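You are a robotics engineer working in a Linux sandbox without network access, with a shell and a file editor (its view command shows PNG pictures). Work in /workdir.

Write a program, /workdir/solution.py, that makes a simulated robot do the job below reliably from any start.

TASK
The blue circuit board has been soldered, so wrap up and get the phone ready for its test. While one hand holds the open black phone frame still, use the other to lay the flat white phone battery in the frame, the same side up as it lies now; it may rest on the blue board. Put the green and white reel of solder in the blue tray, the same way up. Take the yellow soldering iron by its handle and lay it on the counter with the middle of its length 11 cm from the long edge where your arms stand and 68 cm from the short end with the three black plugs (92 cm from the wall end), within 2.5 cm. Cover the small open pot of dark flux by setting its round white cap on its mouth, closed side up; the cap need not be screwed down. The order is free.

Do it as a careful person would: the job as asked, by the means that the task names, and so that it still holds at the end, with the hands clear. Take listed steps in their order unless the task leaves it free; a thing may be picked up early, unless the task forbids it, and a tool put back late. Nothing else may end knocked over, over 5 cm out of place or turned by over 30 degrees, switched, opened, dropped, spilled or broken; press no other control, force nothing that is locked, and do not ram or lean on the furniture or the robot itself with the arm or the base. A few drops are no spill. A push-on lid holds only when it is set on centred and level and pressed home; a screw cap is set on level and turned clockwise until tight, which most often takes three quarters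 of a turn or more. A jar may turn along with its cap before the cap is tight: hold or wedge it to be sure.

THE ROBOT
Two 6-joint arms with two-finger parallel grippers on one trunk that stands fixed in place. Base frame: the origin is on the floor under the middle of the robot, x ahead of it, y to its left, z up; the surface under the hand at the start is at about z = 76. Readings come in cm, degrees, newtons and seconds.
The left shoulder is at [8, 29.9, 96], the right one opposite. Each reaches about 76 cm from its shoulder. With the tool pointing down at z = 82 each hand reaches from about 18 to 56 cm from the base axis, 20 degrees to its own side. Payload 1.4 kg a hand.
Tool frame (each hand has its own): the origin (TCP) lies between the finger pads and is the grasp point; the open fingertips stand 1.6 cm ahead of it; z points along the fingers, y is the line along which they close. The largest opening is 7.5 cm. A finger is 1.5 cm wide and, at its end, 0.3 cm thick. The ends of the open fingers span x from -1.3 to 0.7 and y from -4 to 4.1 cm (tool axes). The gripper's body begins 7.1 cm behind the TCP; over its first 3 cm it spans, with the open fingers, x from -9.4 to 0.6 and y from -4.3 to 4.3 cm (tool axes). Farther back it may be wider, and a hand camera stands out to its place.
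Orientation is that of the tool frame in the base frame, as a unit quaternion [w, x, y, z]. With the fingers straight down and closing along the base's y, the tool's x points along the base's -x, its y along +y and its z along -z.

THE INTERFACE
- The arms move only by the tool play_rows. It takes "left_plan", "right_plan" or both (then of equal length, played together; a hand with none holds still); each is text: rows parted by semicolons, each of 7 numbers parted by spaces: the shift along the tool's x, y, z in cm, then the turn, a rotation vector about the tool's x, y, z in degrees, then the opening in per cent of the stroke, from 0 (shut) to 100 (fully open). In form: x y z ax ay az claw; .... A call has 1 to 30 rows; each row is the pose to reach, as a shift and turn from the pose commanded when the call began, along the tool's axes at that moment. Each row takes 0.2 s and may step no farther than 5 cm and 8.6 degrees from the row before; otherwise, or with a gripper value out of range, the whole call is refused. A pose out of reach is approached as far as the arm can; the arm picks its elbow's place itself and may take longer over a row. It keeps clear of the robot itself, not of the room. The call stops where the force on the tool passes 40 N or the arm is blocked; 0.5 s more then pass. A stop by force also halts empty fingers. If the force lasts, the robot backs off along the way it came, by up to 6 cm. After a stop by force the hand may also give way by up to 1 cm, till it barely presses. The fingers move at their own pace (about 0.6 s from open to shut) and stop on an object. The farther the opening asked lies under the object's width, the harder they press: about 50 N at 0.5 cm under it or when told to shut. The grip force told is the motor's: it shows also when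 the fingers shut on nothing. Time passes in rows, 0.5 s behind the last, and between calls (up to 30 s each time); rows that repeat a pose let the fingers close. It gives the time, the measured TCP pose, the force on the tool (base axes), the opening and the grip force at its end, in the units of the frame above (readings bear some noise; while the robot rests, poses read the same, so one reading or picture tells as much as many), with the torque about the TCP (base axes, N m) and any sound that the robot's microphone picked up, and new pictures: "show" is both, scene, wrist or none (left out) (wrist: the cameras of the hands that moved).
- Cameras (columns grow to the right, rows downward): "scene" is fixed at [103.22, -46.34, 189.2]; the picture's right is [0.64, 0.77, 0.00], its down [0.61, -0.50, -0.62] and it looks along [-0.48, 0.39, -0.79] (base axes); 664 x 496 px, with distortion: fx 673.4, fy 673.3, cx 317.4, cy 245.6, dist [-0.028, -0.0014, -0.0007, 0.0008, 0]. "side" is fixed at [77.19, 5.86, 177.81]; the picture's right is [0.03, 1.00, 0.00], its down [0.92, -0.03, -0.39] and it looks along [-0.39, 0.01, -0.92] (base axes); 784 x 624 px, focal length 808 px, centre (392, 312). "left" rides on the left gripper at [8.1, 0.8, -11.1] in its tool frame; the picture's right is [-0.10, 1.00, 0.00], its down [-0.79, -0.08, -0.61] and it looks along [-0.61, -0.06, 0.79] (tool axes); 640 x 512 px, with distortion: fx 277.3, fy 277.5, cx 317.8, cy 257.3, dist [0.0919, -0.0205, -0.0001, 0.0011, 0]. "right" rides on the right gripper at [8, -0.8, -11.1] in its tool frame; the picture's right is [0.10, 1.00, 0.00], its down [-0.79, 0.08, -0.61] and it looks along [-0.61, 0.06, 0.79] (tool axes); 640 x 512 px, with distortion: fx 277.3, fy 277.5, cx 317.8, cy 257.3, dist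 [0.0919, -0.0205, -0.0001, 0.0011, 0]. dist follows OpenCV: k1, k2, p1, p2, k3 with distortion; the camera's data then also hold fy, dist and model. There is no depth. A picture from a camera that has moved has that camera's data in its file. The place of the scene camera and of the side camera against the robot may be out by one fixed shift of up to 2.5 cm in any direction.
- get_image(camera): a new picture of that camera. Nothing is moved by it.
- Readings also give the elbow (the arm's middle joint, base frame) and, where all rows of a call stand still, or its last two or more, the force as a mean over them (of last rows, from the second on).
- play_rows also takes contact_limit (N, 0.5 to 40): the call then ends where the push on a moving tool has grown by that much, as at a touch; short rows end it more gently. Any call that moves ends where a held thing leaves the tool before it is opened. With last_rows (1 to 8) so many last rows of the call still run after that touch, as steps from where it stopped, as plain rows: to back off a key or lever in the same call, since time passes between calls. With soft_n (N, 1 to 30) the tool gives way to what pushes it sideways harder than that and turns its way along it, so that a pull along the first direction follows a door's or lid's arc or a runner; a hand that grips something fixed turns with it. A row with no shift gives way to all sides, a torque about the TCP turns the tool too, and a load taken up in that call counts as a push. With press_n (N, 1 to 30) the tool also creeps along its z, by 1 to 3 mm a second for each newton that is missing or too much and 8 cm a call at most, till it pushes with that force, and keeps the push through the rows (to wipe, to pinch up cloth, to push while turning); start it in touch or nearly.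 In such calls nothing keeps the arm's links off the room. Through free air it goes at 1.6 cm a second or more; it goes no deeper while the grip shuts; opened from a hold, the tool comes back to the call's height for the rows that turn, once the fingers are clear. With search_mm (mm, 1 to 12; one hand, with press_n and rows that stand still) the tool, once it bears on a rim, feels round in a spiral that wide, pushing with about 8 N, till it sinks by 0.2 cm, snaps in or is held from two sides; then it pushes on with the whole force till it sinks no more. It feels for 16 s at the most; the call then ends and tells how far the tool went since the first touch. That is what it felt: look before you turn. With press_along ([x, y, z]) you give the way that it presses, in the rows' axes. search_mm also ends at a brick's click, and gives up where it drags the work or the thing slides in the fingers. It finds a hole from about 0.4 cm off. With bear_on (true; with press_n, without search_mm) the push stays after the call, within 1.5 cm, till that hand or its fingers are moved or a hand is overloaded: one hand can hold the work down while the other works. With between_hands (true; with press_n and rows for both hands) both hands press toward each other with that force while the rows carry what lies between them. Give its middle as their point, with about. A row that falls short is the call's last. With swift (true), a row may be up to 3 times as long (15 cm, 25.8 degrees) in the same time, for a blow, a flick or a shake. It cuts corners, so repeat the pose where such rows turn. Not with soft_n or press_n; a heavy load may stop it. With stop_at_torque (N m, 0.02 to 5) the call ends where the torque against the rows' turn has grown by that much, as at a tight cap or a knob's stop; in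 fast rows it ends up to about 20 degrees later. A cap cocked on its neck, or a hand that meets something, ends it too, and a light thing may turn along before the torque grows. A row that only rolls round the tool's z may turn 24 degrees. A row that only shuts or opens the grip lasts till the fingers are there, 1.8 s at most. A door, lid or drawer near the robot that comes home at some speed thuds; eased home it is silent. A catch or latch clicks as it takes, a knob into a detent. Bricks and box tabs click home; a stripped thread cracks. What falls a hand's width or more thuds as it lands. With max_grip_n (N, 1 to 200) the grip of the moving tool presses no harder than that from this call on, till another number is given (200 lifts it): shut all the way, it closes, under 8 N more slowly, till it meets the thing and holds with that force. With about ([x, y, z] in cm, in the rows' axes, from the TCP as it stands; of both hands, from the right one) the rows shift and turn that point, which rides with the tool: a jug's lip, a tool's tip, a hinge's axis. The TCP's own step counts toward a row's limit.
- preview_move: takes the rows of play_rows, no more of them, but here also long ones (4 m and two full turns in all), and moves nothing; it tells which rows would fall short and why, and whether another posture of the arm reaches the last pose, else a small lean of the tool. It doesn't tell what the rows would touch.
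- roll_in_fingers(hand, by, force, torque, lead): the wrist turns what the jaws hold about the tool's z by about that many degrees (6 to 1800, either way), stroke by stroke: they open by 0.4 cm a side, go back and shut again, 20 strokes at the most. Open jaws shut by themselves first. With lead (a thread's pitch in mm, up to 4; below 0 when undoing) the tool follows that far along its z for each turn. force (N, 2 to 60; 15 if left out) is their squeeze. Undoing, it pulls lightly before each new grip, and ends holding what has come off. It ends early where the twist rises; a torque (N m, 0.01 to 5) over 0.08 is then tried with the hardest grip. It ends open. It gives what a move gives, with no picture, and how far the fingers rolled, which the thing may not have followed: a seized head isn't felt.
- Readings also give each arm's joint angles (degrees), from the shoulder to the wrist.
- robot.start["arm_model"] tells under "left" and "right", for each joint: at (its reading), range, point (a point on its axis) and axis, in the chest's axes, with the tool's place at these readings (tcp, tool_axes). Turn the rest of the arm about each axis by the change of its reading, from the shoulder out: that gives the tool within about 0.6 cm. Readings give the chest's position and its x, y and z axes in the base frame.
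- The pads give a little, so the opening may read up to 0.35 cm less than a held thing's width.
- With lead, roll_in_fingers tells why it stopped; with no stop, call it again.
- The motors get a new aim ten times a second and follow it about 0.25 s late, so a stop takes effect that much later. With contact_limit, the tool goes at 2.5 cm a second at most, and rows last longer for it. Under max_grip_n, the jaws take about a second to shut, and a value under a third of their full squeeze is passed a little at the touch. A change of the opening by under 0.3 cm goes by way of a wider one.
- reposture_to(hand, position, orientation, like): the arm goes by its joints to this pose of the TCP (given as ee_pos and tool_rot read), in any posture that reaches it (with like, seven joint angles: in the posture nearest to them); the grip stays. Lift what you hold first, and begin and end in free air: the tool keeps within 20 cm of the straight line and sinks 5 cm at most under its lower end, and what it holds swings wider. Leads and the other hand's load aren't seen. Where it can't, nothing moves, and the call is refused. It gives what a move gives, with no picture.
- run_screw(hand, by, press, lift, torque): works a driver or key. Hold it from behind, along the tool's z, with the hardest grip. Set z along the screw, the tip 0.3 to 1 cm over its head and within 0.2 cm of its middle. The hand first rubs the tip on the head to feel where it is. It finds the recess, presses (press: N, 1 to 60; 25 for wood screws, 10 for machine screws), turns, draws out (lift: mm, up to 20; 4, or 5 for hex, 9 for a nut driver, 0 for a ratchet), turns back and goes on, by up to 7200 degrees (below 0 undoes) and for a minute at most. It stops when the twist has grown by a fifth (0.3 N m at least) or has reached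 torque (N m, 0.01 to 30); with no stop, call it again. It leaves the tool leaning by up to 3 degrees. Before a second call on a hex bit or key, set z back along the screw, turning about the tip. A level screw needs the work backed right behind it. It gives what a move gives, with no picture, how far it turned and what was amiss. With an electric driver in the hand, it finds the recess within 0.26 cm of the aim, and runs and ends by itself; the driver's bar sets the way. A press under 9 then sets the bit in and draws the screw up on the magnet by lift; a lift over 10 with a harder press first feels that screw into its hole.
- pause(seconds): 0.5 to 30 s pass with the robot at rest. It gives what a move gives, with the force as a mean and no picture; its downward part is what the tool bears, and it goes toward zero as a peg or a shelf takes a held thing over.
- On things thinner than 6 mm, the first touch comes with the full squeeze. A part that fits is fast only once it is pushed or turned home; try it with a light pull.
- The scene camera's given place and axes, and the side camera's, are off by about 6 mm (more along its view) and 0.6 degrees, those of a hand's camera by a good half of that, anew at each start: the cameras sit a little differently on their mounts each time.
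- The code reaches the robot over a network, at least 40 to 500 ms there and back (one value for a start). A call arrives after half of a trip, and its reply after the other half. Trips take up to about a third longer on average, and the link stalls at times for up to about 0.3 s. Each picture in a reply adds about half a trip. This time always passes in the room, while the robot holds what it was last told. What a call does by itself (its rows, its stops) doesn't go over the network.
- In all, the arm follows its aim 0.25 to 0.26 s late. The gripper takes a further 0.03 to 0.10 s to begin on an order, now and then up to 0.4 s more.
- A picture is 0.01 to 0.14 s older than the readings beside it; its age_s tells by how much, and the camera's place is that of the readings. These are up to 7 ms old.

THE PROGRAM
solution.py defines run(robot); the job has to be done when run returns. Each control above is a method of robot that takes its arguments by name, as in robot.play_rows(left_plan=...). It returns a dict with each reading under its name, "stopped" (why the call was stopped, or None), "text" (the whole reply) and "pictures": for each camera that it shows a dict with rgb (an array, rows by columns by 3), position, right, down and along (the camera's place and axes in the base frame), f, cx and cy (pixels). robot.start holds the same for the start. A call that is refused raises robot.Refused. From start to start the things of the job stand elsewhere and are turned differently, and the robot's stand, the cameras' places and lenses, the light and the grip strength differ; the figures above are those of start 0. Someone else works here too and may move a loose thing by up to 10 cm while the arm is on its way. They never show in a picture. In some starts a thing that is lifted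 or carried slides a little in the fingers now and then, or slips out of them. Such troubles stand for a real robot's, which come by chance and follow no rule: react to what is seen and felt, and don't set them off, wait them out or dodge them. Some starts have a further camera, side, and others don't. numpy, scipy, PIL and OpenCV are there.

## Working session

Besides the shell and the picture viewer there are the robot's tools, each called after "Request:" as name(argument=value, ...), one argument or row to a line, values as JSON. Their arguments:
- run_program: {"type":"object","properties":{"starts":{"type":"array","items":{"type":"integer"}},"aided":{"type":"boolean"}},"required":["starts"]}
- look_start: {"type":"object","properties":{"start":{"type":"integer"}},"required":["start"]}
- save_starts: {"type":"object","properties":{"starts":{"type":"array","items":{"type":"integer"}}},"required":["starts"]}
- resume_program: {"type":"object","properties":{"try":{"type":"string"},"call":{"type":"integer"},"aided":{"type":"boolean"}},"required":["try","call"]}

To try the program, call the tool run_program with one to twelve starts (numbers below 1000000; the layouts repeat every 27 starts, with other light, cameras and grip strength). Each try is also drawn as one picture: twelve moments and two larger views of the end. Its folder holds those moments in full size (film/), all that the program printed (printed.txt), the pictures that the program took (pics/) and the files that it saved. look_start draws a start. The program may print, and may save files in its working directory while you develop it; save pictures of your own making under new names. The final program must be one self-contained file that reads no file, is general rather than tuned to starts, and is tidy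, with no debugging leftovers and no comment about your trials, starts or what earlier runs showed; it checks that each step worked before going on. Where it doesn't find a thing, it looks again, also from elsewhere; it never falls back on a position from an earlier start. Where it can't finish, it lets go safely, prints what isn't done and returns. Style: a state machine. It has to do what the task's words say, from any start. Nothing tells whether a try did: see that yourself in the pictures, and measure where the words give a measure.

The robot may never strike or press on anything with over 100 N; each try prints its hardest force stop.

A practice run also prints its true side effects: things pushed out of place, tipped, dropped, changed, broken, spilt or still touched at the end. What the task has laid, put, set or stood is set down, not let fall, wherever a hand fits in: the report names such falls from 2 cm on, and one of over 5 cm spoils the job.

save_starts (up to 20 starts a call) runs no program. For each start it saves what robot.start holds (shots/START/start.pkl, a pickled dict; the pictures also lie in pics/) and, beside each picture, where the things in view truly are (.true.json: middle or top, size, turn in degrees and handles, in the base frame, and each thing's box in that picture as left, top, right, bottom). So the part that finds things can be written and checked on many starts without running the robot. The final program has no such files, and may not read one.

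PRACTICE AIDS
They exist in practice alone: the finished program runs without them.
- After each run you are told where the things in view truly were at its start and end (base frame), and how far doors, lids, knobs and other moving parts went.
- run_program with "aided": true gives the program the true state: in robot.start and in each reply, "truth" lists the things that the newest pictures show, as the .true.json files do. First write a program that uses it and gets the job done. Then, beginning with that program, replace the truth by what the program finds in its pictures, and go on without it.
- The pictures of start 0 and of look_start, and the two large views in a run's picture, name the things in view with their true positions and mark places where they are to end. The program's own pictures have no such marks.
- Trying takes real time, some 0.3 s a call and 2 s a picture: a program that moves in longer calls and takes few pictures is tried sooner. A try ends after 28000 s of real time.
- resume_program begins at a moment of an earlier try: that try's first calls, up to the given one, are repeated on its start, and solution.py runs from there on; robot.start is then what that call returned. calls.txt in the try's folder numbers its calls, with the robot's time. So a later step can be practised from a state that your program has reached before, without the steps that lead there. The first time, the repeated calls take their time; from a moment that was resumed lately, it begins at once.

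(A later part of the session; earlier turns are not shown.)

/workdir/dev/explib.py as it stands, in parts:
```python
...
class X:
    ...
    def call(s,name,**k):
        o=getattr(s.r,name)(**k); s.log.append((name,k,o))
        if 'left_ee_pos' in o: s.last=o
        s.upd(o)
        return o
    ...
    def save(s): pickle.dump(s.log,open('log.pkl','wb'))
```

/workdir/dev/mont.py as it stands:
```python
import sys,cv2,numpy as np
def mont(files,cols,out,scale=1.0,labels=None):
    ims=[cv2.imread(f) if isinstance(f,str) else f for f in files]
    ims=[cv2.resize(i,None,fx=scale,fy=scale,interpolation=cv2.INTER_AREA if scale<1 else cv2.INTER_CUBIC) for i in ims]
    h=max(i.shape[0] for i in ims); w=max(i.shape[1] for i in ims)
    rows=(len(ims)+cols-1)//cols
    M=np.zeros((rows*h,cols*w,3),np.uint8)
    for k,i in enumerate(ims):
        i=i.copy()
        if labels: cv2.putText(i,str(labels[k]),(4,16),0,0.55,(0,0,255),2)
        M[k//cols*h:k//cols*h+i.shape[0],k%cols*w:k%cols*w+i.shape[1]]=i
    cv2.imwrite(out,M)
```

```bash
cd /workdir; ls runs/003_start0 runs/003_start0/pics | head -70; cut -c1-260 runs/003_start0/printed.txt | head -60; cat runs/003_start0/calls.txt | cut -c1-150 | head -5
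```

```text
runs/003_start0:
calls.txt
film
film.png
log.pkl
pics
printed.txt
solution.py

runs/003_start0/pics:
000_left.json
000_left.png
000_right.json
000_right.png
000_scene.json
000_scene.png
000_side.json
000_side.png
001_left.json
001_left.png
002_left.json
002_left.png
003_left.json
003_left.png
004_left.json
004_left.png
006_left.json
006_left.png
007_left.json
007_left.png
008_left.json
008_left.png
009_left.json
009_left.png
011_left.json
011_left.png
012_left.json
012_left.png
013_left.json
013_left.png
013_scene.json
013_scene.png
014_left.json
014_left.png
015_left.json
015_left.png
017_right.json
017_right.png
018_right.json
018_right.png
019_right.json
019_right.png
020_right.json
020_right.png
022_right.json
022_right.png
025_right.json
025_right.png
025_scene.json
025_scene.png
027_side.json
027_side.png
['stopped', 'text', 'time', 'left_ee_pos', 'left_tool_rot', 'left_wrist_force', 'left_wrist_torque', 'left_finger_gap', 'left_grasp_force', 'left_joint angles', 'left_elbow', 'right_ee_pos', 'right_tool_rot', 'right_wrist_force', 'right_wrist_torque', 'right_f
[{'name': 'phone frame', 'centre': [49.5, 18.5, 76.3], 'size': [15.6, 8.6, 0.7], 'yaw': -92.0, 'tilt': 0, 'foot_top_z': [76.0, 76.7]}, {'name': 'white phone battery', 'centre': [45.3, 33.0, 76.3], 'size': [6.3, 4.5, 0.6], 'yaw': 71.0, 'tilt': 0, 'foot_top_z': 
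left t 1.9 want [49.5 18.5 90.3] err [-0.19  0.32  0.2 ] rot [-0.11  0.57 -0.11] F [-3.0, 0.9, -0.2] gap 7.49 0.2 stop None
time: 1.9
left_ee_pos: [49.31, 18.82, 90.5]
left_tool_rot: [-0.005, 0.001, 1.0, -0.001]
left_wrist_force: [-3.0, 0.9, -0.2]
left_wrist_torque: [-0.07, 0.04, -0.06]
left_finger_gap: 7.49
left_grasp_force: 0.2
left_joint angles: [13.1, 58.3, 0.0, 35.0, 87.3, 89.7, 13.0]
left_elbow: [30.15, 24.78, 110.01]
right_ee_pos: [39.7, -29.74, 88.46]
right_tool_rot: [0.001, -0.005, 1.0, 0.003]
right_wrist_force: [0.5, 0.0, 0.1]
right_wrist_torque: [0.0, 0.02, 0.02]
right_finger_gap: 7.5
right_grasp_force: 0.0
right_joint angles: [0.3, 26.7, 0.0, 93.4, 59.8, 89.6, -0.3]
right_elbow: [19.72, -29.8, 119.68]
left joints allow a turn about the tool's z of: [130.0, -100.0]
chest position: [0.0, 0.0, 96.0]
chest axes: [[1.0, 0.0, 0.0], [0.0, 1.0, 0.0], [0.0, 0.0, 1.0]]
left t 3.1 want [49.5 18.5 82.3] err [ 0.91 -0.17  0.32] rot [-0.34 -1.15 -0.11] F [9.0, -1.6, 1.6] gap 7.49 0.1 stop None
left t 4.7 want [45.3 33.  82.3] err [-0.72 -0.14 -0.79] rot [0.23 1.26 0.46] F [8.4, 0.0, -2.1] gap 7.49 0.1 stop None
left t 5.7 want [45.3 33.  79.3] err [0.39 0.05 1.2 ] rot [ 0.34 -1.72  0.11] F [-1.0, -0.3, 1.9] gap 7.49 0.1 stop None
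left t 7.0 want [44.8 44.  82.5] err [-0.2   0.08 -0.35] rot [0.34 0.46 0.  ] F [-6.8, -2.3, 0.8] gap 7.49 0.1 stop None
left t 8.6 want [44.8 44.  79.5] err [-0.05 -0.14 -0.88] rot [-0.34  1.46 -0.07] F [4.6, 2.9, -0.6] gap 7.49 0.1 stop None
left t 10.2 want [52.6 32.9 86.3] err [-0.02 -0.07  1.07] rot [-0.37 -1.82 -0.43] F [3.6, 0.1, 0.7] gap 7.49 0.1 stop None
left t 11.3 want [54.6 32.9 82.3] err [-0.43  0.15 -0.16] rot [ 0.14  0.76 -0.09] F [-6.6, 0.2, 0.8] gap 7.49 0.0 stop None
left t 12.9 want [50.6 32.9 84.3] err [0.05 0.07 0.22] rot [ 0.   -0.23  0.34] F [-5.1, -0.1, -0.5] gap 7.49 0.1 stop None
left t 14.5 want [49.5 18.5 90.3] err [0.47 0.   0.03] rot [-0.34 -0.46 -0.11] F [7.0, -2.1, 1.7] gap 7.49 0.2 stop None
left t 16.8 want [58.3 10.1 85.1] err [-0.46  0.17 -0.24] rot [0.47 0.58 0.94] F [4.8, -2.3, 0.6] gap 7.49 0.1 stop None
left t 19.3 want [42. 22. 86.] err [ 0.55 -0.49 -0.71] rot [-0.34  0.34 -1.38] F [7.5, -1.8, -0.8] gap 7.49 0.1 stop None
left t 22.4 want [42. 22. 86.] err [-0.31  0.28 -0.07] rot [0.   0.49 0.08] F [7.1, -2.0, -0.9] gap 2.99 0.0 stop None
right t 23.8 want [ 52.3 -28.6  87.5] err [ 0.57 -0.19  0.3 ] rot [ 0.23 -1.03  0.11] F [-8.8, -0.8, -1.0] gap 7.5 0.0 stop None
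right t 25.0 want [ 52.3 -28.6  82.5] err [-0.99 -0.14 -0.93] rot [0.   2.18 0.23] F [4.5, -0.2, -0.2] gap 7.5 0.1 stop None
right t 26.9 want [ 45. -50.  95.] err [ 0.85  3.07 -0.94] rot [-0.64 -1.63  1.81] F [-0.9, 0.8, -0.1] gap 7.5 0.1 stop None
right t 28.5 want [ 35. -50. 100.] err [ 0.04 -0.51 -0.49] rot [0.39 0.57 0.71] F [0.0, -0.7, 0.3] gap 7.5 0.1 stop None
right t 31.3 want [ 45.5 -12.   88.8] err [ 0.49 -0.05  0.68] rot [ 0.34 -0.46 -0.8 ] F [-9.2, -4.3, -3.2] gap 7.5 0.0 stop None
left t 34.4 want [42. 18. 86.] err [0.04 0.18 0.57] rot [ 0.11 -0.69  0.69] F [-6.7, 2.2, -0.3] gap 4.51 0.1 stop None
right t 37.5 want [38.  2. 88.] err [-0.36  0.   -0.97] rot [-1.45  0.88 -0.34] F [4.5, 4.4, -0.6] gap 7.5 0.1 stop None
{'stopped': None, 'text': 'right hand would fall short: row 2 (row 2: the arm would meet the other arm; short by 27.9 cm and 0.0 degrees; no clear posture reaches the last pose from here; it does with the tool turned by [21.0, -20.0, -7.0] degrees about the ba
dict_keys(['stopped', 'text', 'taken', 'truth', 'pictures']) taken
time: 39.8
left_ee_pos: [42.06, 18.15, 86.58]
left_tool_rot: [0.006, -0.006, 1.0, 0.0]
left_wrist_force: [-4.1, 1.2, -0.5]
left_mean force: [-4.63, 1.73, -0.28]
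left_wrist_torque: [-0.03, -0.03, -0.01]
left_finger_gap: 4.51
left_grasp_force: 0.0
left_joint angles: [16.3, 36.1, 0.0, 83.0, 60.2, 90.3, 17.1]
left_elbow: [22.78, 25.18, 117.31]
right_ee_pos: [37.61, 2.0, 87.01]
right_tool_rot: [0.109, -0.695, 0.701, 0.119]
right_wrist_force: [4.2, 3.6, 0.2]
right_mean force: [4.66, 3.8, -0.05]
right_wrist_torque: [-0.06, 0.03, -0.05]
right_finger_gap: 7.5
1 1.9 s play_rows
2 3.1 s play_rows
3 4.7 s play_rows
4 5.7 s play_rows
5 7.0 s play_rows
```

```bash
cd /workdir; python3 -c "
import sys; sys.path.insert(0,'dev')
from mont import *
P='runs/003_start0/pics/'
L=['001_left','002_left','003_left','004_left','006_left','007_left','008_left','009_left','011_left']
mont([P+l+'.png' for l in L],3,'view/a.png',1,L)
L=['013_left','013_scene','018_right','019_right','020_right','022_right','025_right','025_scene','027_side']
mont([P+l+'.png' for l in L],3,'view/b.png',0.85,L)
"
```

```text
(no output)
```

View /workdir/view/a.png

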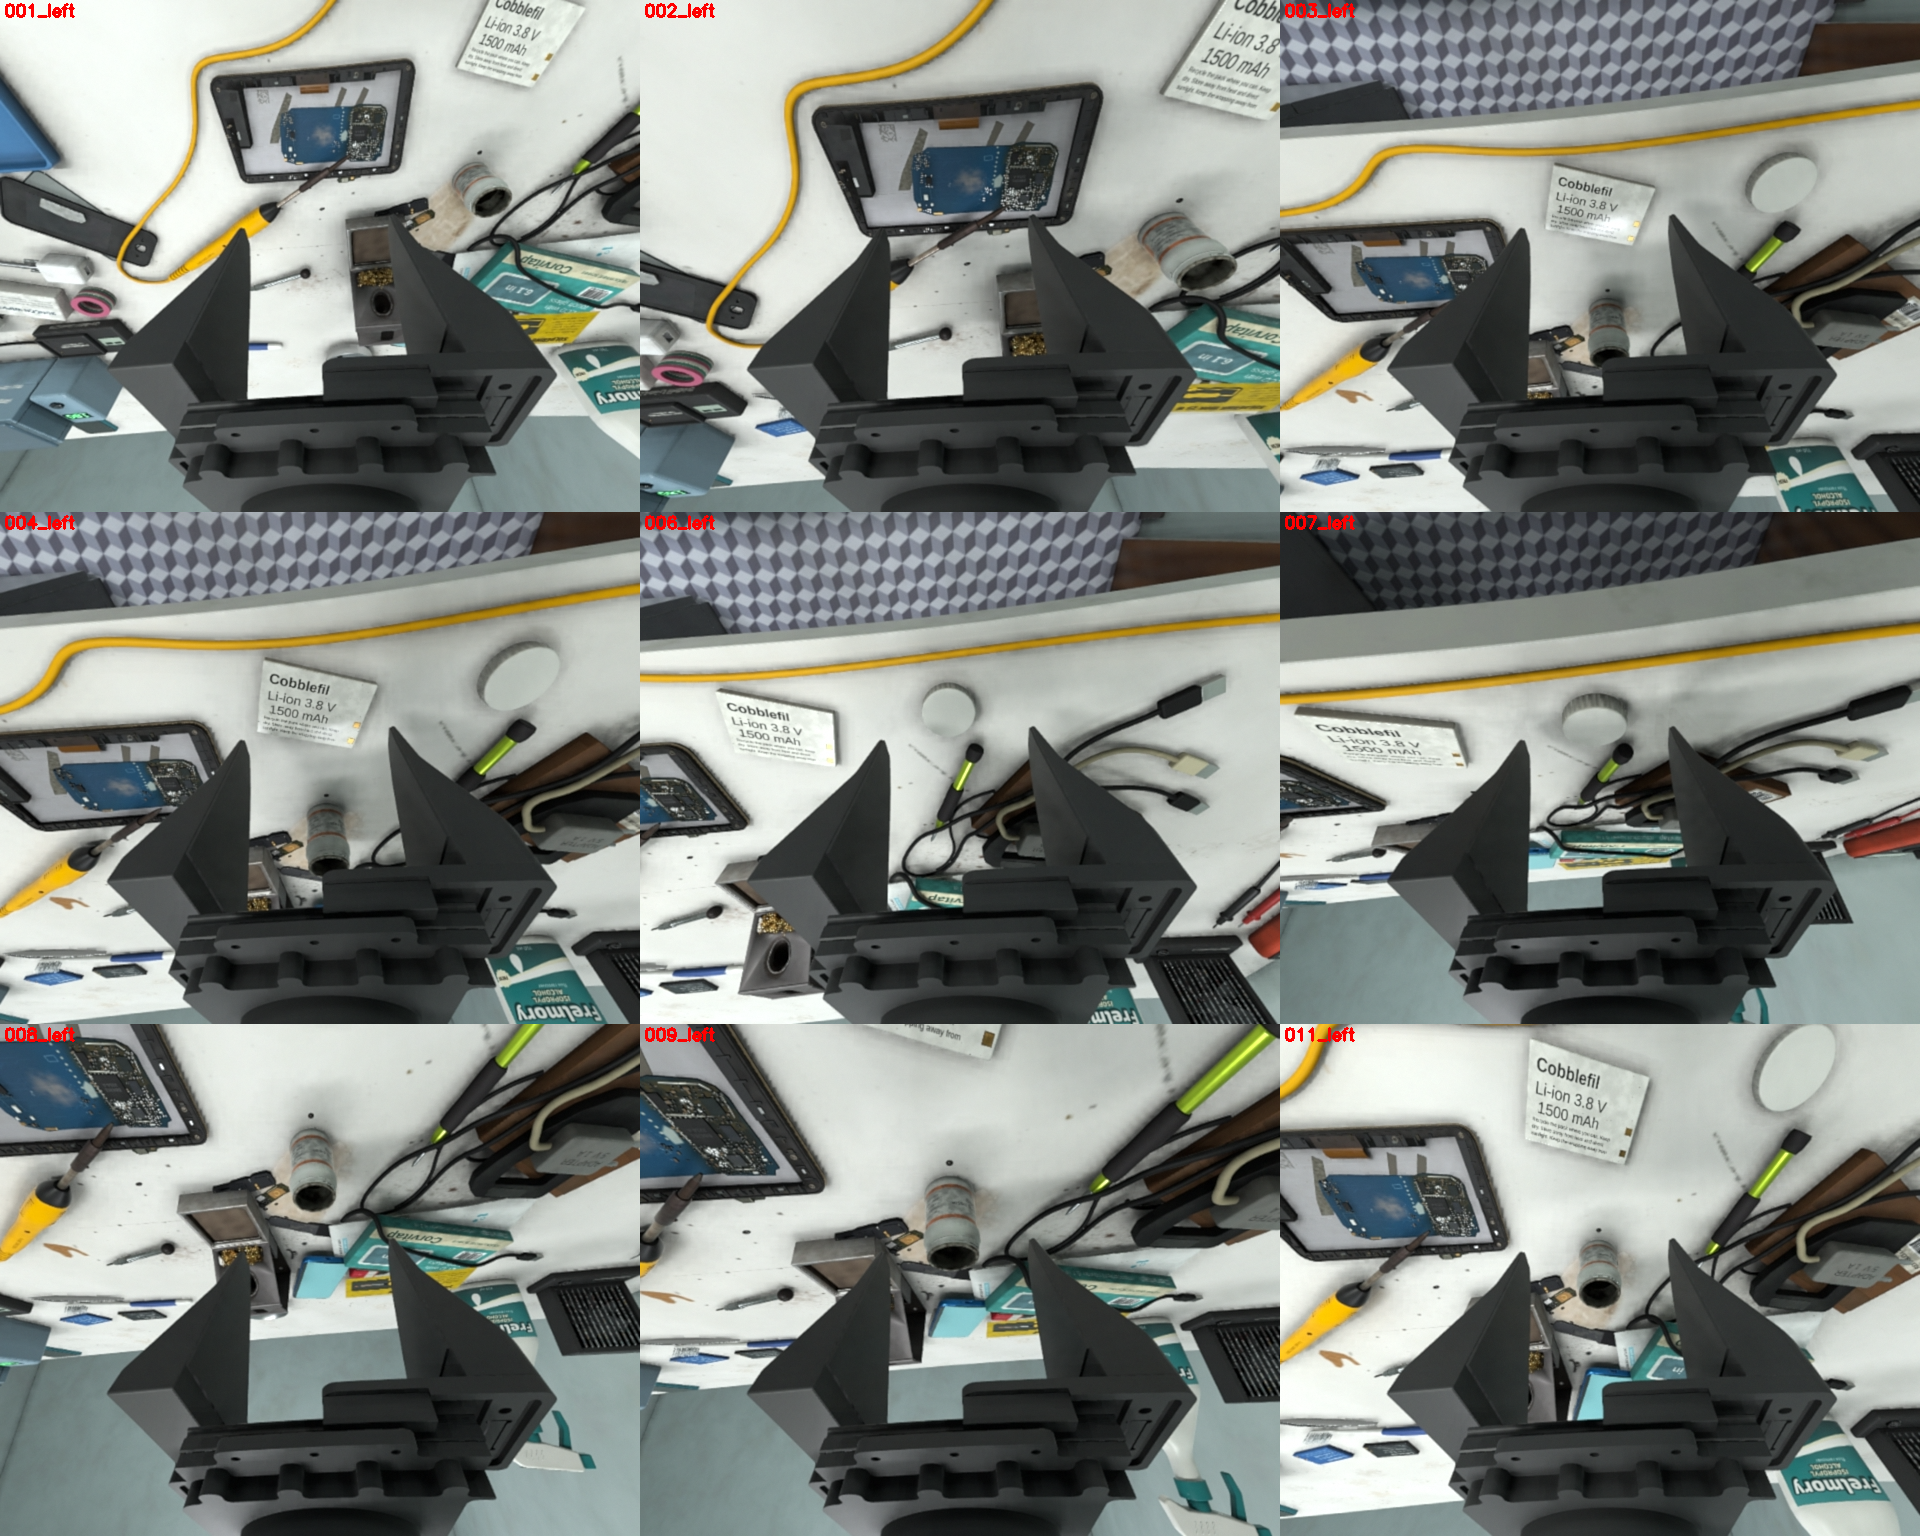

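View /workdir/view/b.png

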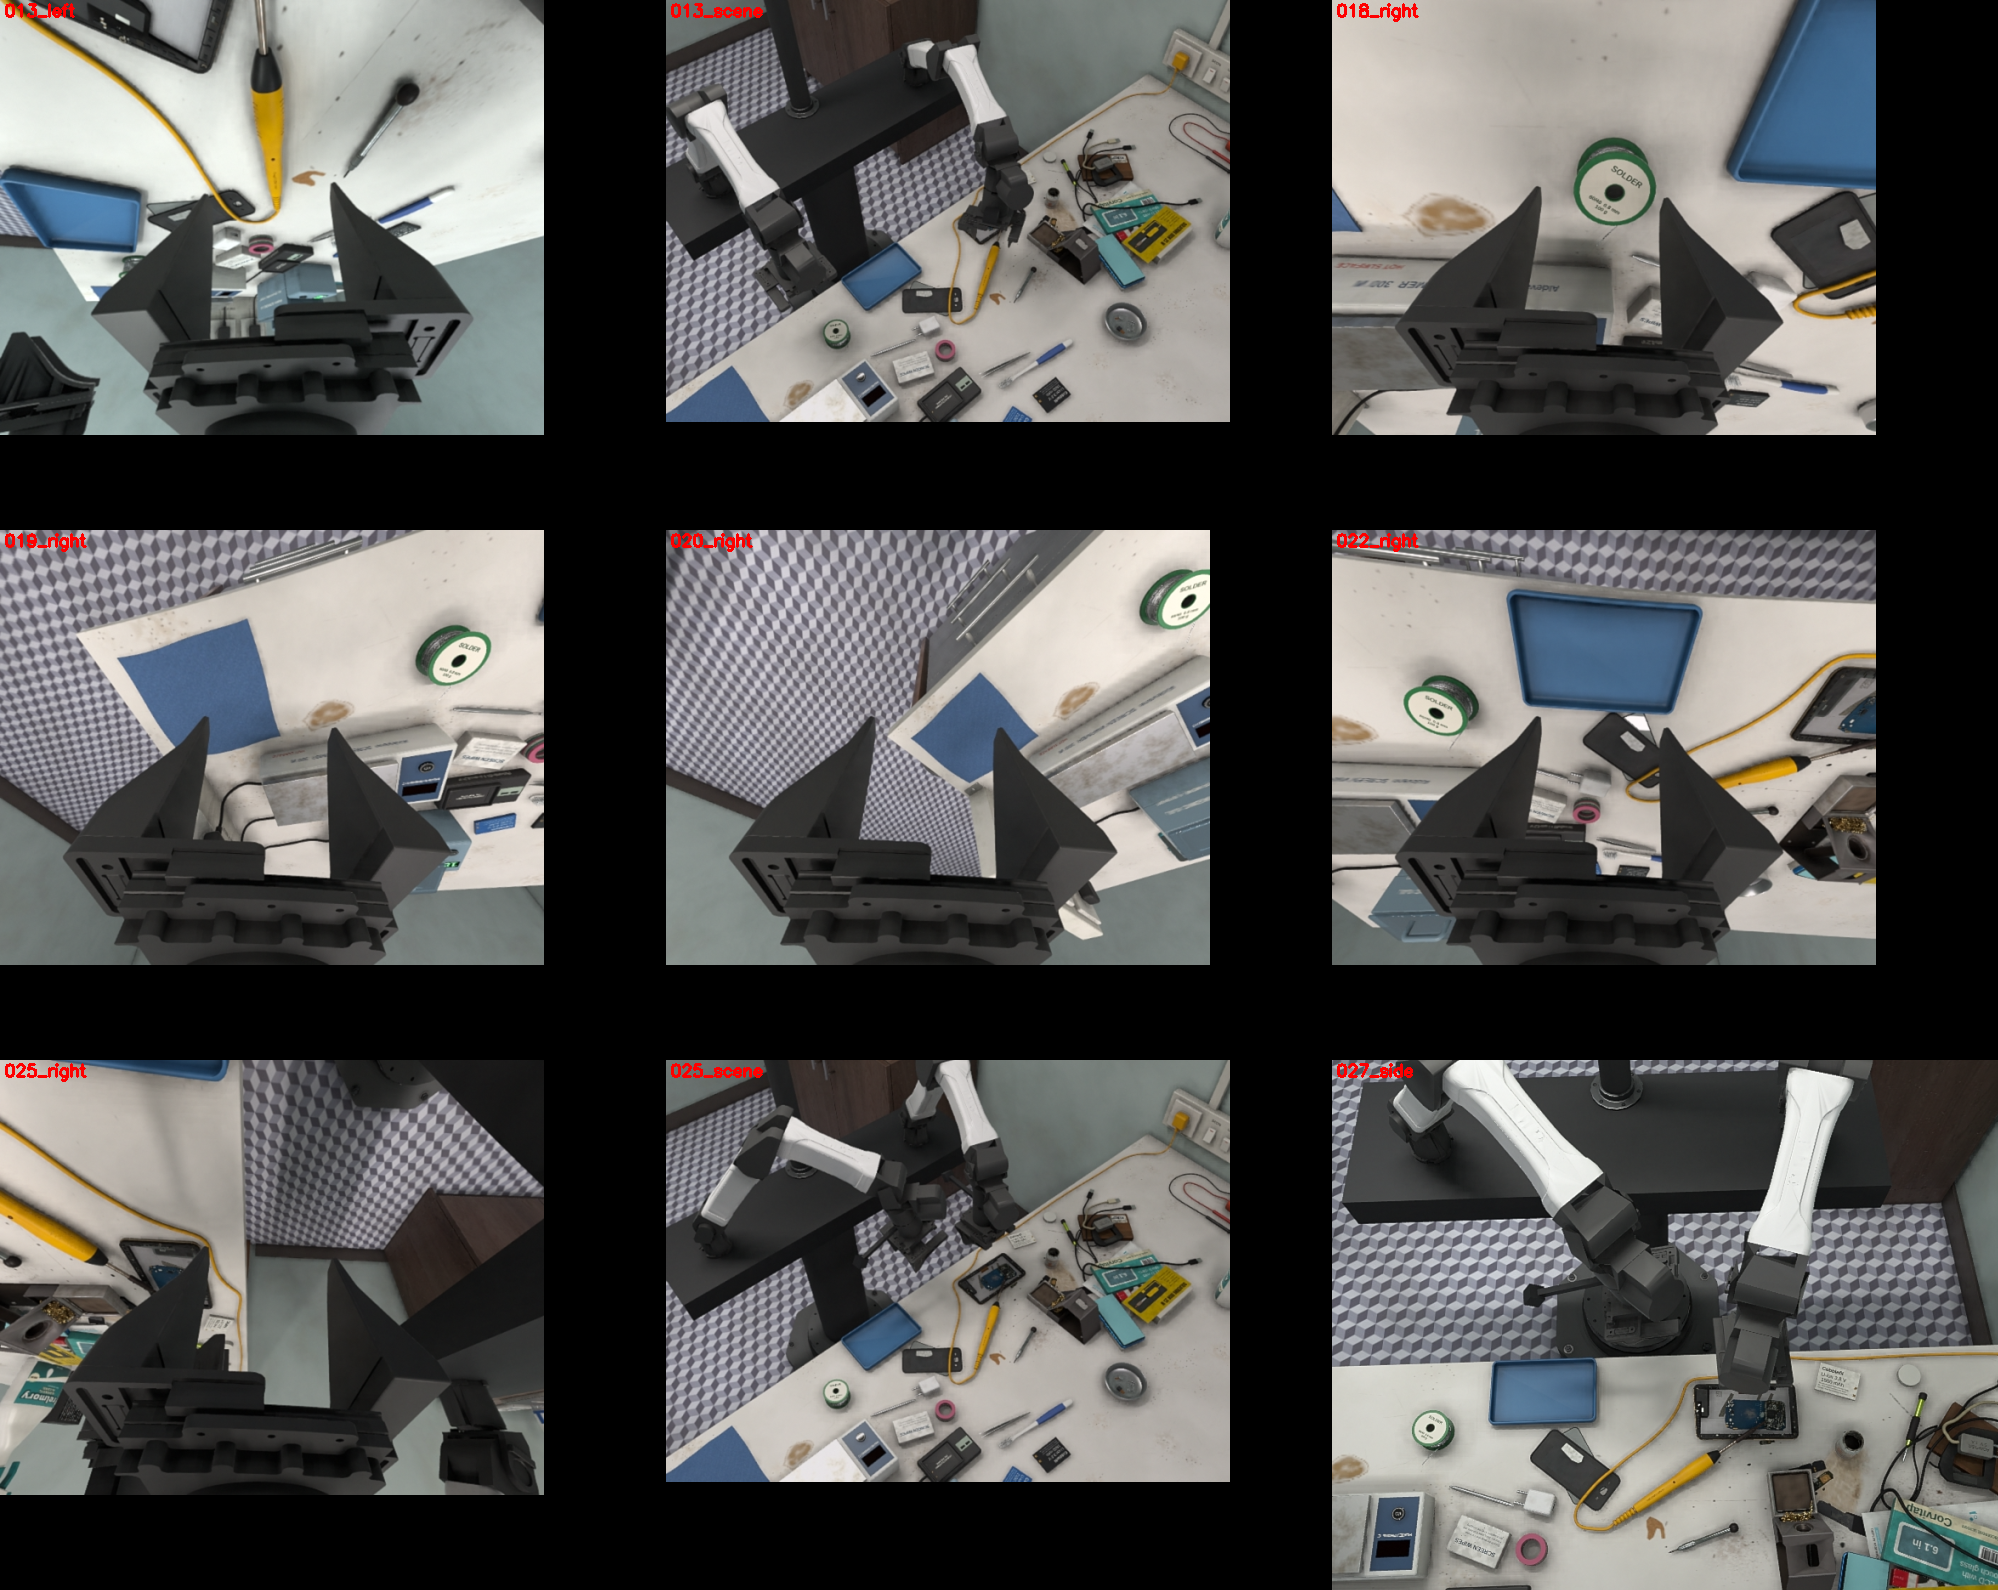

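```bash
cd /workdir; cat > dev/kin.py <<'E'
import numpy as np
from scipy.spatial.transform import Rotation as Rot
def quat(q): return Rot.from_quat([q[1],q[2],q[3],q[0]]).as_matrix()
def rv(w): return Rot.from_rotvec(w).as_matrix()
def lg(R): return Rot.from_matrix(R).as_rotvec()
class Kin:
    def __init__(s,m,chest=(0,0,96)):
        s.ix=[i for i,a in enumerate(m['axis']) if np.linalg.norm(a)>.5]
        s.q0=np.radians(np.array(m['at'])[s.ix]); s.ax=np.array(m['axis'])[s.ix]; s.ax/=np.linalg.norm(s.ax,axis=1)[:,None]
        s.pt=np.array(m['point'])[s.ix]+chest; s.lim=np.radians(np.array(m['range'])[s.ix])
        s.p0=np.array(m['tcp'])+chest; U,_,V=np.linalg.svd(np.array(m['tool_axes']).T); s.R0=U@V
    def fk(s,q,jac=False):
        R=np.eye(3);t=np.zeros(3);A=[];P=[]
        for a,p,d in zip(s.ax,s.pt,q-s.q0):
            A.append(R@a);P.append(R@p+t)
            r=rv(a*d); t=t+R@(p-r@p); R=R@r
        p=R@s.p0+t
        if not jac: return p,R@s.R0
        A=np.array(A);P=np.array(P)
        return p,R@s.R0,np.vstack([np.cross(A,p-P).T,A.T])
    def ik(s,p,R,q,lim=False):
        q=q.copy()
        for i in range(60):
            p1,R1,J=s.fk(q,True); e=np.r_[p-p1,20*lg(R@R1.T)]; J=J*np.array([1,1,1,20,20,20])[:,None]
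            if np.linalg.norm(e)<1e-4: break
            d=np.linalg.solve(J.T@J+0.3*np.eye(6),J.T@e); q+=d*min(1,0.3/np.abs(d).max())
            if lim: q=np.clip(q,s.lim[:,0],s.lim[:,1])
        return q,np.linalg.norm(e)
E
cat > dev/a1.py <<'E'
import sys,pickle; sys.path.insert(0,'dev')
from kin import *
np.set_printoptions(precision=2,suppress=True,linewidth=200)
L=pickle.load(open(sys.argv[1]+'/log.pkl','rb'))
st=L[0][2]
for h in('left','right'):
    K=Kin(st['arm_model'][h]); p=np.array(st[h+'_ee_pos']);R=quat(st[h+'_tool_rot']); qp=K.q0; qc=K.q0
    for name,k,o in L[1:]:
        if name!='play_rows' or h+'_plan' not in k: continue
        r=np.array(k[h+'_plan'].split(';')[-1].split(),float)
        p=p+R@r[:3];R=R@rv(np.radians(r[3:6]))
        qr=np.radians(np.array(o[h+'_joint angles'])[K.ix])
        qm,_=K.ik(np.array(o[h+'_ee_pos']),quat(o[h+'_tool_rot']),qr)
        qc,e=K.ik(p,R,qr)
        print(h,'fkerr',K.fk(qr)[0]-o[h+'_ee_pos'],'q',np.degrees(qm).round(0),'dq',np.degrees(qm-qp).round(1),'cmd-q',np.degrees(qc-qm),'F',o[h+'_wrist_force'])
        qp=qm
E
python3 dev/a1.py runs/003_start0
```

```text
left fkerr [ 0.01 -0.   -0.02] q [13. 58. 35. 87. 90. 13.] dq [ 10.3  51.7 -54.2   2.6   0.2  10.1] cmd-q [ 0.38  0.04  0.29 -0.86  0.24  0.5 ] F [-3.0, 0.9, -0.2]
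left fkerr [0.05 0.04 0.04] q [13. 59. 51. 68. 90. 13.] dq [  0.3   0.9  16.  -18.6   0.2   0.3] cmd-q [ 0.41 -0.81  2.82 -1.34  0.32  0.64] F [9.0, -1.6, 1.6]
left fkerr [0.01 0.04 0.01] q [-4. 44. 82. 55. 90. -3.] dq [-17.2 -15.2  31.  -13.4   0.4 -16.6] cmd-q [ 0.11 -1.03  0.6  -0.27  0.19 -0.11] F [8.4, 0.0, -2.1]
left fkerr [0.01 0.01 0.01] q [-4. 44. 84. 50. 90. -4.] dq [-0.1  0.4  1.2 -4.6 -0.1 -0.5] cmd-q [ 0.06  0.98  0.27 -0.22 -0.05 -0.28] F [-1.0, -0.3, 1.9]
left fkerr [-0.05 -0.    0.03] q [-18.  47.  74.  59.  90. -18.] dq [-14.1   3.   -9.1   8.1   0.2 -14.2] cmd-q [ 0.08  0.83 -0.43  0.28 -0.25 -0.27] F [-6.8, -2.3, 0.8]
left fkerr [-0.04 -0.03  0.  ] q [-21.  33. 110.  16.  81. -19.] dq [ -3.2 -14.6  35.2 -43.   -9.1  -1.5] cmd-q [-0.2  -1.11  0.75 -0.38 -0.58 -0.27] F [4.6, 2.9, -0.6]
left fkerr [-0.03  0.04 -0.04] q [-4. 31. 90. 32. 88. -4.] dq [ 17.2  -1.3 -19.5  16.    6.3  15.7] cmd-q [ 0.07  0.69 -0.27  0.5   0.39  0.08] F [3.6, 0.1, 0.7]
left fkerr [ 0.   -0.02  0.02] q [-4. 41. 86. 28. 89. -4.] dq [ 0.1  9.5 -3.8 -3.2  0.8  0.1] cmd-q [ 0.18  0.79 -0.62 -0.01  0.3   0.35] F [-6.6, 0.2, 0.8]
left fkerr [0.06 0.01 0.03] q [-3. 56. 53. 71. 90. -3.] dq [  0.3  15.1 -33.8  42.6   1.5   0.4] cmd-q [ 0.26  1.2  -0.96  0.16  0.14  0.18] F [-5.1, -0.1, -0.5]
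left fkerr [-0.02 -0.01 -0.02] q [13. 60. 33. 87. 90. 13.] dq [ 16.8   3.6 -20.   16.2  -0.2  16.4] cmd-q [ 0.37  0.07  1.38 -0.5   0.25  0.4 ] F [7.0, -2.1, 1.7]
left fkerr [-0.03 -0.   -0.09] q [ 19.  64.  38.  60.  75. -36.] dq [  5.6   4.    5.1 -27.7 -15.  -49.7] cmd-q [ 0.21  1.71 -2.16  0.89 -0.33 -0.64] F [4.8, -2.3, 0.6]
left fkerr [ 0.01 -0.    0.03] q [12. 37. 84. 59. 90. 10.] dq [ -7.2 -26.5  46.8  -0.9  14.8  46.8] cmd-q [-0.42 -0.98  1.02 -0.03  0.33  0.05] F [7.5, -1.8, -0.8]
left fkerr [ 0.03 -0.02  0.01] q [  5.  24. 103.  53.  90.  95.] dq [ -6.4 -12.7  18.4  -5.5   0.4  85.1] cmd-q [-0.06 -0.77  0.27 -0.    0.38  0.33] F [7.1, -2.0, -0.9]
left fkerr [ 0.01  0.02 -0.03] q [16. 36. 83. 60. 90. 17.] dq [ 11.   11.6 -19.8   7.    0.4 -78.3] cmd-q [ 0.12  0.56 -0.26 -0.1   0.17 -0.26] F [-6.7, 2.2, -0.3]
right fkerr [-0.03 -0.02 -0.01] q [ 1. 66. 25. 87. 90.  1.] dq [  1.   39.7 -68.3  27.6   0.2   1.5] cmd-q [ 0.26 -1.84  4.5  -1.62  0.21  0.38] F [-8.8, -0.8, -1.0]
right fkerr [ 0.02 -0.02  0.01] q [ 1. 63. 46. 73. 90.  1.] dq [  0.2  -3.4  21.4 -14.8   0.2   0. ] cmd-q [ 0.37 -0.85 -0.05 -0.24  0.25  0.72] F [4.5, -0.2, -0.2]
right fkerr [ 0.02  0.   -0.03] q [-23.  50.  41.  87.  90.  -4.] dq [-24.1 -12.9  -5.1  14.   -0.   -5.6] cmd-q [ -3.66   5.98 -14.76   9.4   -0.23  -1.51] F [-0.9, 0.8, -0.1]
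right fkerr [ 0.01 -0.02 -0.05] q [-37.  30.  63.  88.  90.  13.] dq [-14.2 -19.9  21.3   1.    0.1  16.9] cmd-q [-3.28  2.34 -8.57  6.18 -0.06 -0.42] F [0.0, -0.7, 0.3]
right fkerr [-0.03  0.04 -0.04] q [22. 51. 51. 78. 90. 23.] dq [ 58.7  20.3 -11.3 -10.2  -0.2  10.2] cmd-q [-2.93 -0.76 -1.85  3.08  0.15 -0.87] F [-9.2, -4.3, -3.2]
right fkerr [-0.03 -0.01 -0.05] q [ 44.  38.  79.  51.  76. -44.] dq [ 22.2 -12.9  27.3 -26.4 -13.6 -66.6] cmd-q [-3.31 -3.29  0.06  2.43 -0.64 -1.41] F [4.5, 4.4, -0.6]
```

```bash
cd /workdir; python3 -c "
import sys; sys.path.insert(0,'dev')
from mont import *
P='runs/003_start0/pics/'
def cr(f,x,y,w=130,h=130): return cv2.imread(f)[y:y+h,x:x+w]
mont([cr(P+'009_left.png',250,130),cr(P+'002_left.png',480,185),cr(P+'007_left.png',250,140),cr(P+'004_left.png',455,100),cr(P+'004_left.png',255,130),cr(P+'004_left.png',180,190),cr(P+'004_left.png',340,190),cr(P+'018_right.png',270,150)],4,'view/a.png',3.6)
mont([cr(P+'002_left.png',150,60,340,200),cr('start0/pics/000_scene.png',430,170,234,100)],2,'view/b.png',3)
"
cat > dev/e2.py <<'E'
def run(robot):
    x=X(robot)
    try:
        T=x.truth
        c=lambda n:np.array(T[n]['centre'])
        fr=c('phone frame')
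        p=fr+[-3,4,7]
        o=x.call('reposture_to',hand='left',position=list(p),orientation=[0,0,1,0]); print(o['text'])
        def step(d,n=1,**k):
            o=x.call('play_rows',left_plan='; '.join(' '.join(f'{v*(i+1)/n:.3f}' for v in d)+' 100' for i in range(n)),**k)
        for ax in (2,0,1):
            for sg,n in((1,8),(-1,16),(1,8)):
                for i in range(n):
                    d=np.zeros(6);d[ax]=sg*0.25
                    step(d,show='wrist' if i%8==7 else 'none')
        for ax in (3,4,5):
            for sg,n in((1,4),(-1,8),(1,4)):
                for i in range(n):
                    d=np.zeros(6);d[ax]=sg*0.5
                    step(d,show='wrist' if i%4==3 else 'none')
        for n in (1,3,10):
            step([0,0,-3,0,0,0],n); x.call('pause',seconds=1); x.call('pause',seconds=3)
            step([0,0,3,0,0,0],n); x.call('pause',seconds=1); x.call('pause',seconds=3)
    finally:
        x.save()
E
cat dev/explib.py dev/e2.py > solution.py
```

```text
(no output)
```

Request:
run_program(
  starts=[0],
  aided=true,
)

```text
start 0: the program ran to its end; ended at 172 s after 163 calls; force stops 0; side effects: none; picture: runs/004_start0/film.png
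truly, at the start (base frame, cm): phone frame middle [49.5, 18.5, 76.3], turned -92.0 degrees; white phone battery middle [45.3, 33.0, 76.3], turned 71.0 degrees; solder reel middle [52.3, -28.6, 77.5], turned 61.0 degrees; blue parts tray top [45.5, -12.0, 76.3], turned -90.0 degrees; yellow soldering iron middle [58.3, 10.1, 77.1], turned 121.0 degrees; repair counter top [54.0, 23.0, 76.0], turned -90.0 degrees; white flux pot cap middle [44.8, 44.0, 76.5], turned -90.0 degrees; small flux pot middle [55.6, 32.9, 78.3], turned -78.0 degrees; blue parts tray middle [45.5, -12.0, 76.8], turned -90.0 degrees; warmer key middle [63.7, -30.2, 81.6], slid to -0.0 (shut 0.0, open 0.2); steel pry rod middle [60.8, -20.5, 76.3], turned -108.0 degrees; metal shield plate middle [55.2, -7.5, 76.5], turned -128.0 degrees; screen warmer middle [66.2, -39.5, 79.3], turned -90.0 degrees; white wall charger middle [62.0, -12.7, 77.1], turned -105.0 degrees; glass screen guard middle [56.7, -7.0, 76.1], turned -151.0 degrees; black back cover middle [57.4, -7.1, 76.3], turned -128.0 degrees
truly, at the end (base frame, cm): phone frame middle [49.5, 18.5, 76.3], turned -92.0 degrees; white phone battery middle [45.3, 33.0, 76.3], turned 71.0 degrees; solder reel middle [52.3, -28.6, 77.5], turned 61.0 degrees; blue parts tray top [45.5, -12.0, 76.3], turned -90.0 degrees; yellow soldering iron middle [58.3, 10.1, 77.1], turned 121.0 degrees; repair counter top [54.0, 23.0, 76.0], turned -90.0 degrees; white flux pot cap middle [44.8, 44.0, 76.5], turned -90.0 degrees; small flux pot middle [55.6, 32.9, 78.3], turned -78.0 degrees; blue circuit board middle [50.1, 19.9, 76.4], turned -94.0 degrees; tiny port board middle [54.3, 21.4, 76.1], turned -90.0 degrees; black speaker module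 middle [58.5, 26.8, 76.2], turned -77.0 degrees; burnt brown sponge middle [62.0, 24.1, 77.0]; green charging board middle [60.2, 28.7, 76.1], turned -58.0 degrees; yellow cord middle [46.9, 39.0, 76.7]; brass wool middle [66.2, 24.1, 78.5], turned -88.0 degrees; grey iron stand middle [67.6, 24.4, 79.9], turned -88.0 degrees
truly, parts that move: warmer key slides from 0 (shut) to 2 (open) mm: -0 at the start, -0 to -0 on the way, -0 at the end
time: 1.3
left_ee_pos: [46.21, 22.6, 83.28]
left_tool_rot: [-0.005, 0.0, 1.0, -0.002]
left_wrist_force: [-5.2, 1.1, 0.0]
left_wrist_torque: [-0.05, 0.05, -0.06]
left_finger_gap: 7.49
left_grasp_force: 0.2
left_joint angles: [9.3, 46.6, 0.0, 72.9, 61.1, 89.7, 9.3]
left_elbow: [27.25, 26.88, 114.21]
right_ee_pos: [39.7, -29.76, 88.46]
right_tool_rot: [0.001, -0.005, 1.0, 0.003]
right_wrist_force: [0.4, 0.1, 0.1]
right_wrist_torque: [0.0, 0.02, 0.02]
right_finger_gap: 7.5
right_grasp_force: 0.0
right_joint angles: [0.3, 26.7, 0.0, 93.4, 59.8, 89.6, -0.3]
right_elbow: [19.72, -29.8, 119.68]
chest position: [0.0, 0.0, 96.0]
chest axes: [[1.0, -0.0001, 0.0], [0.0001, 1.0, 0.0], [0.0, 0.0, 1.0]]
```

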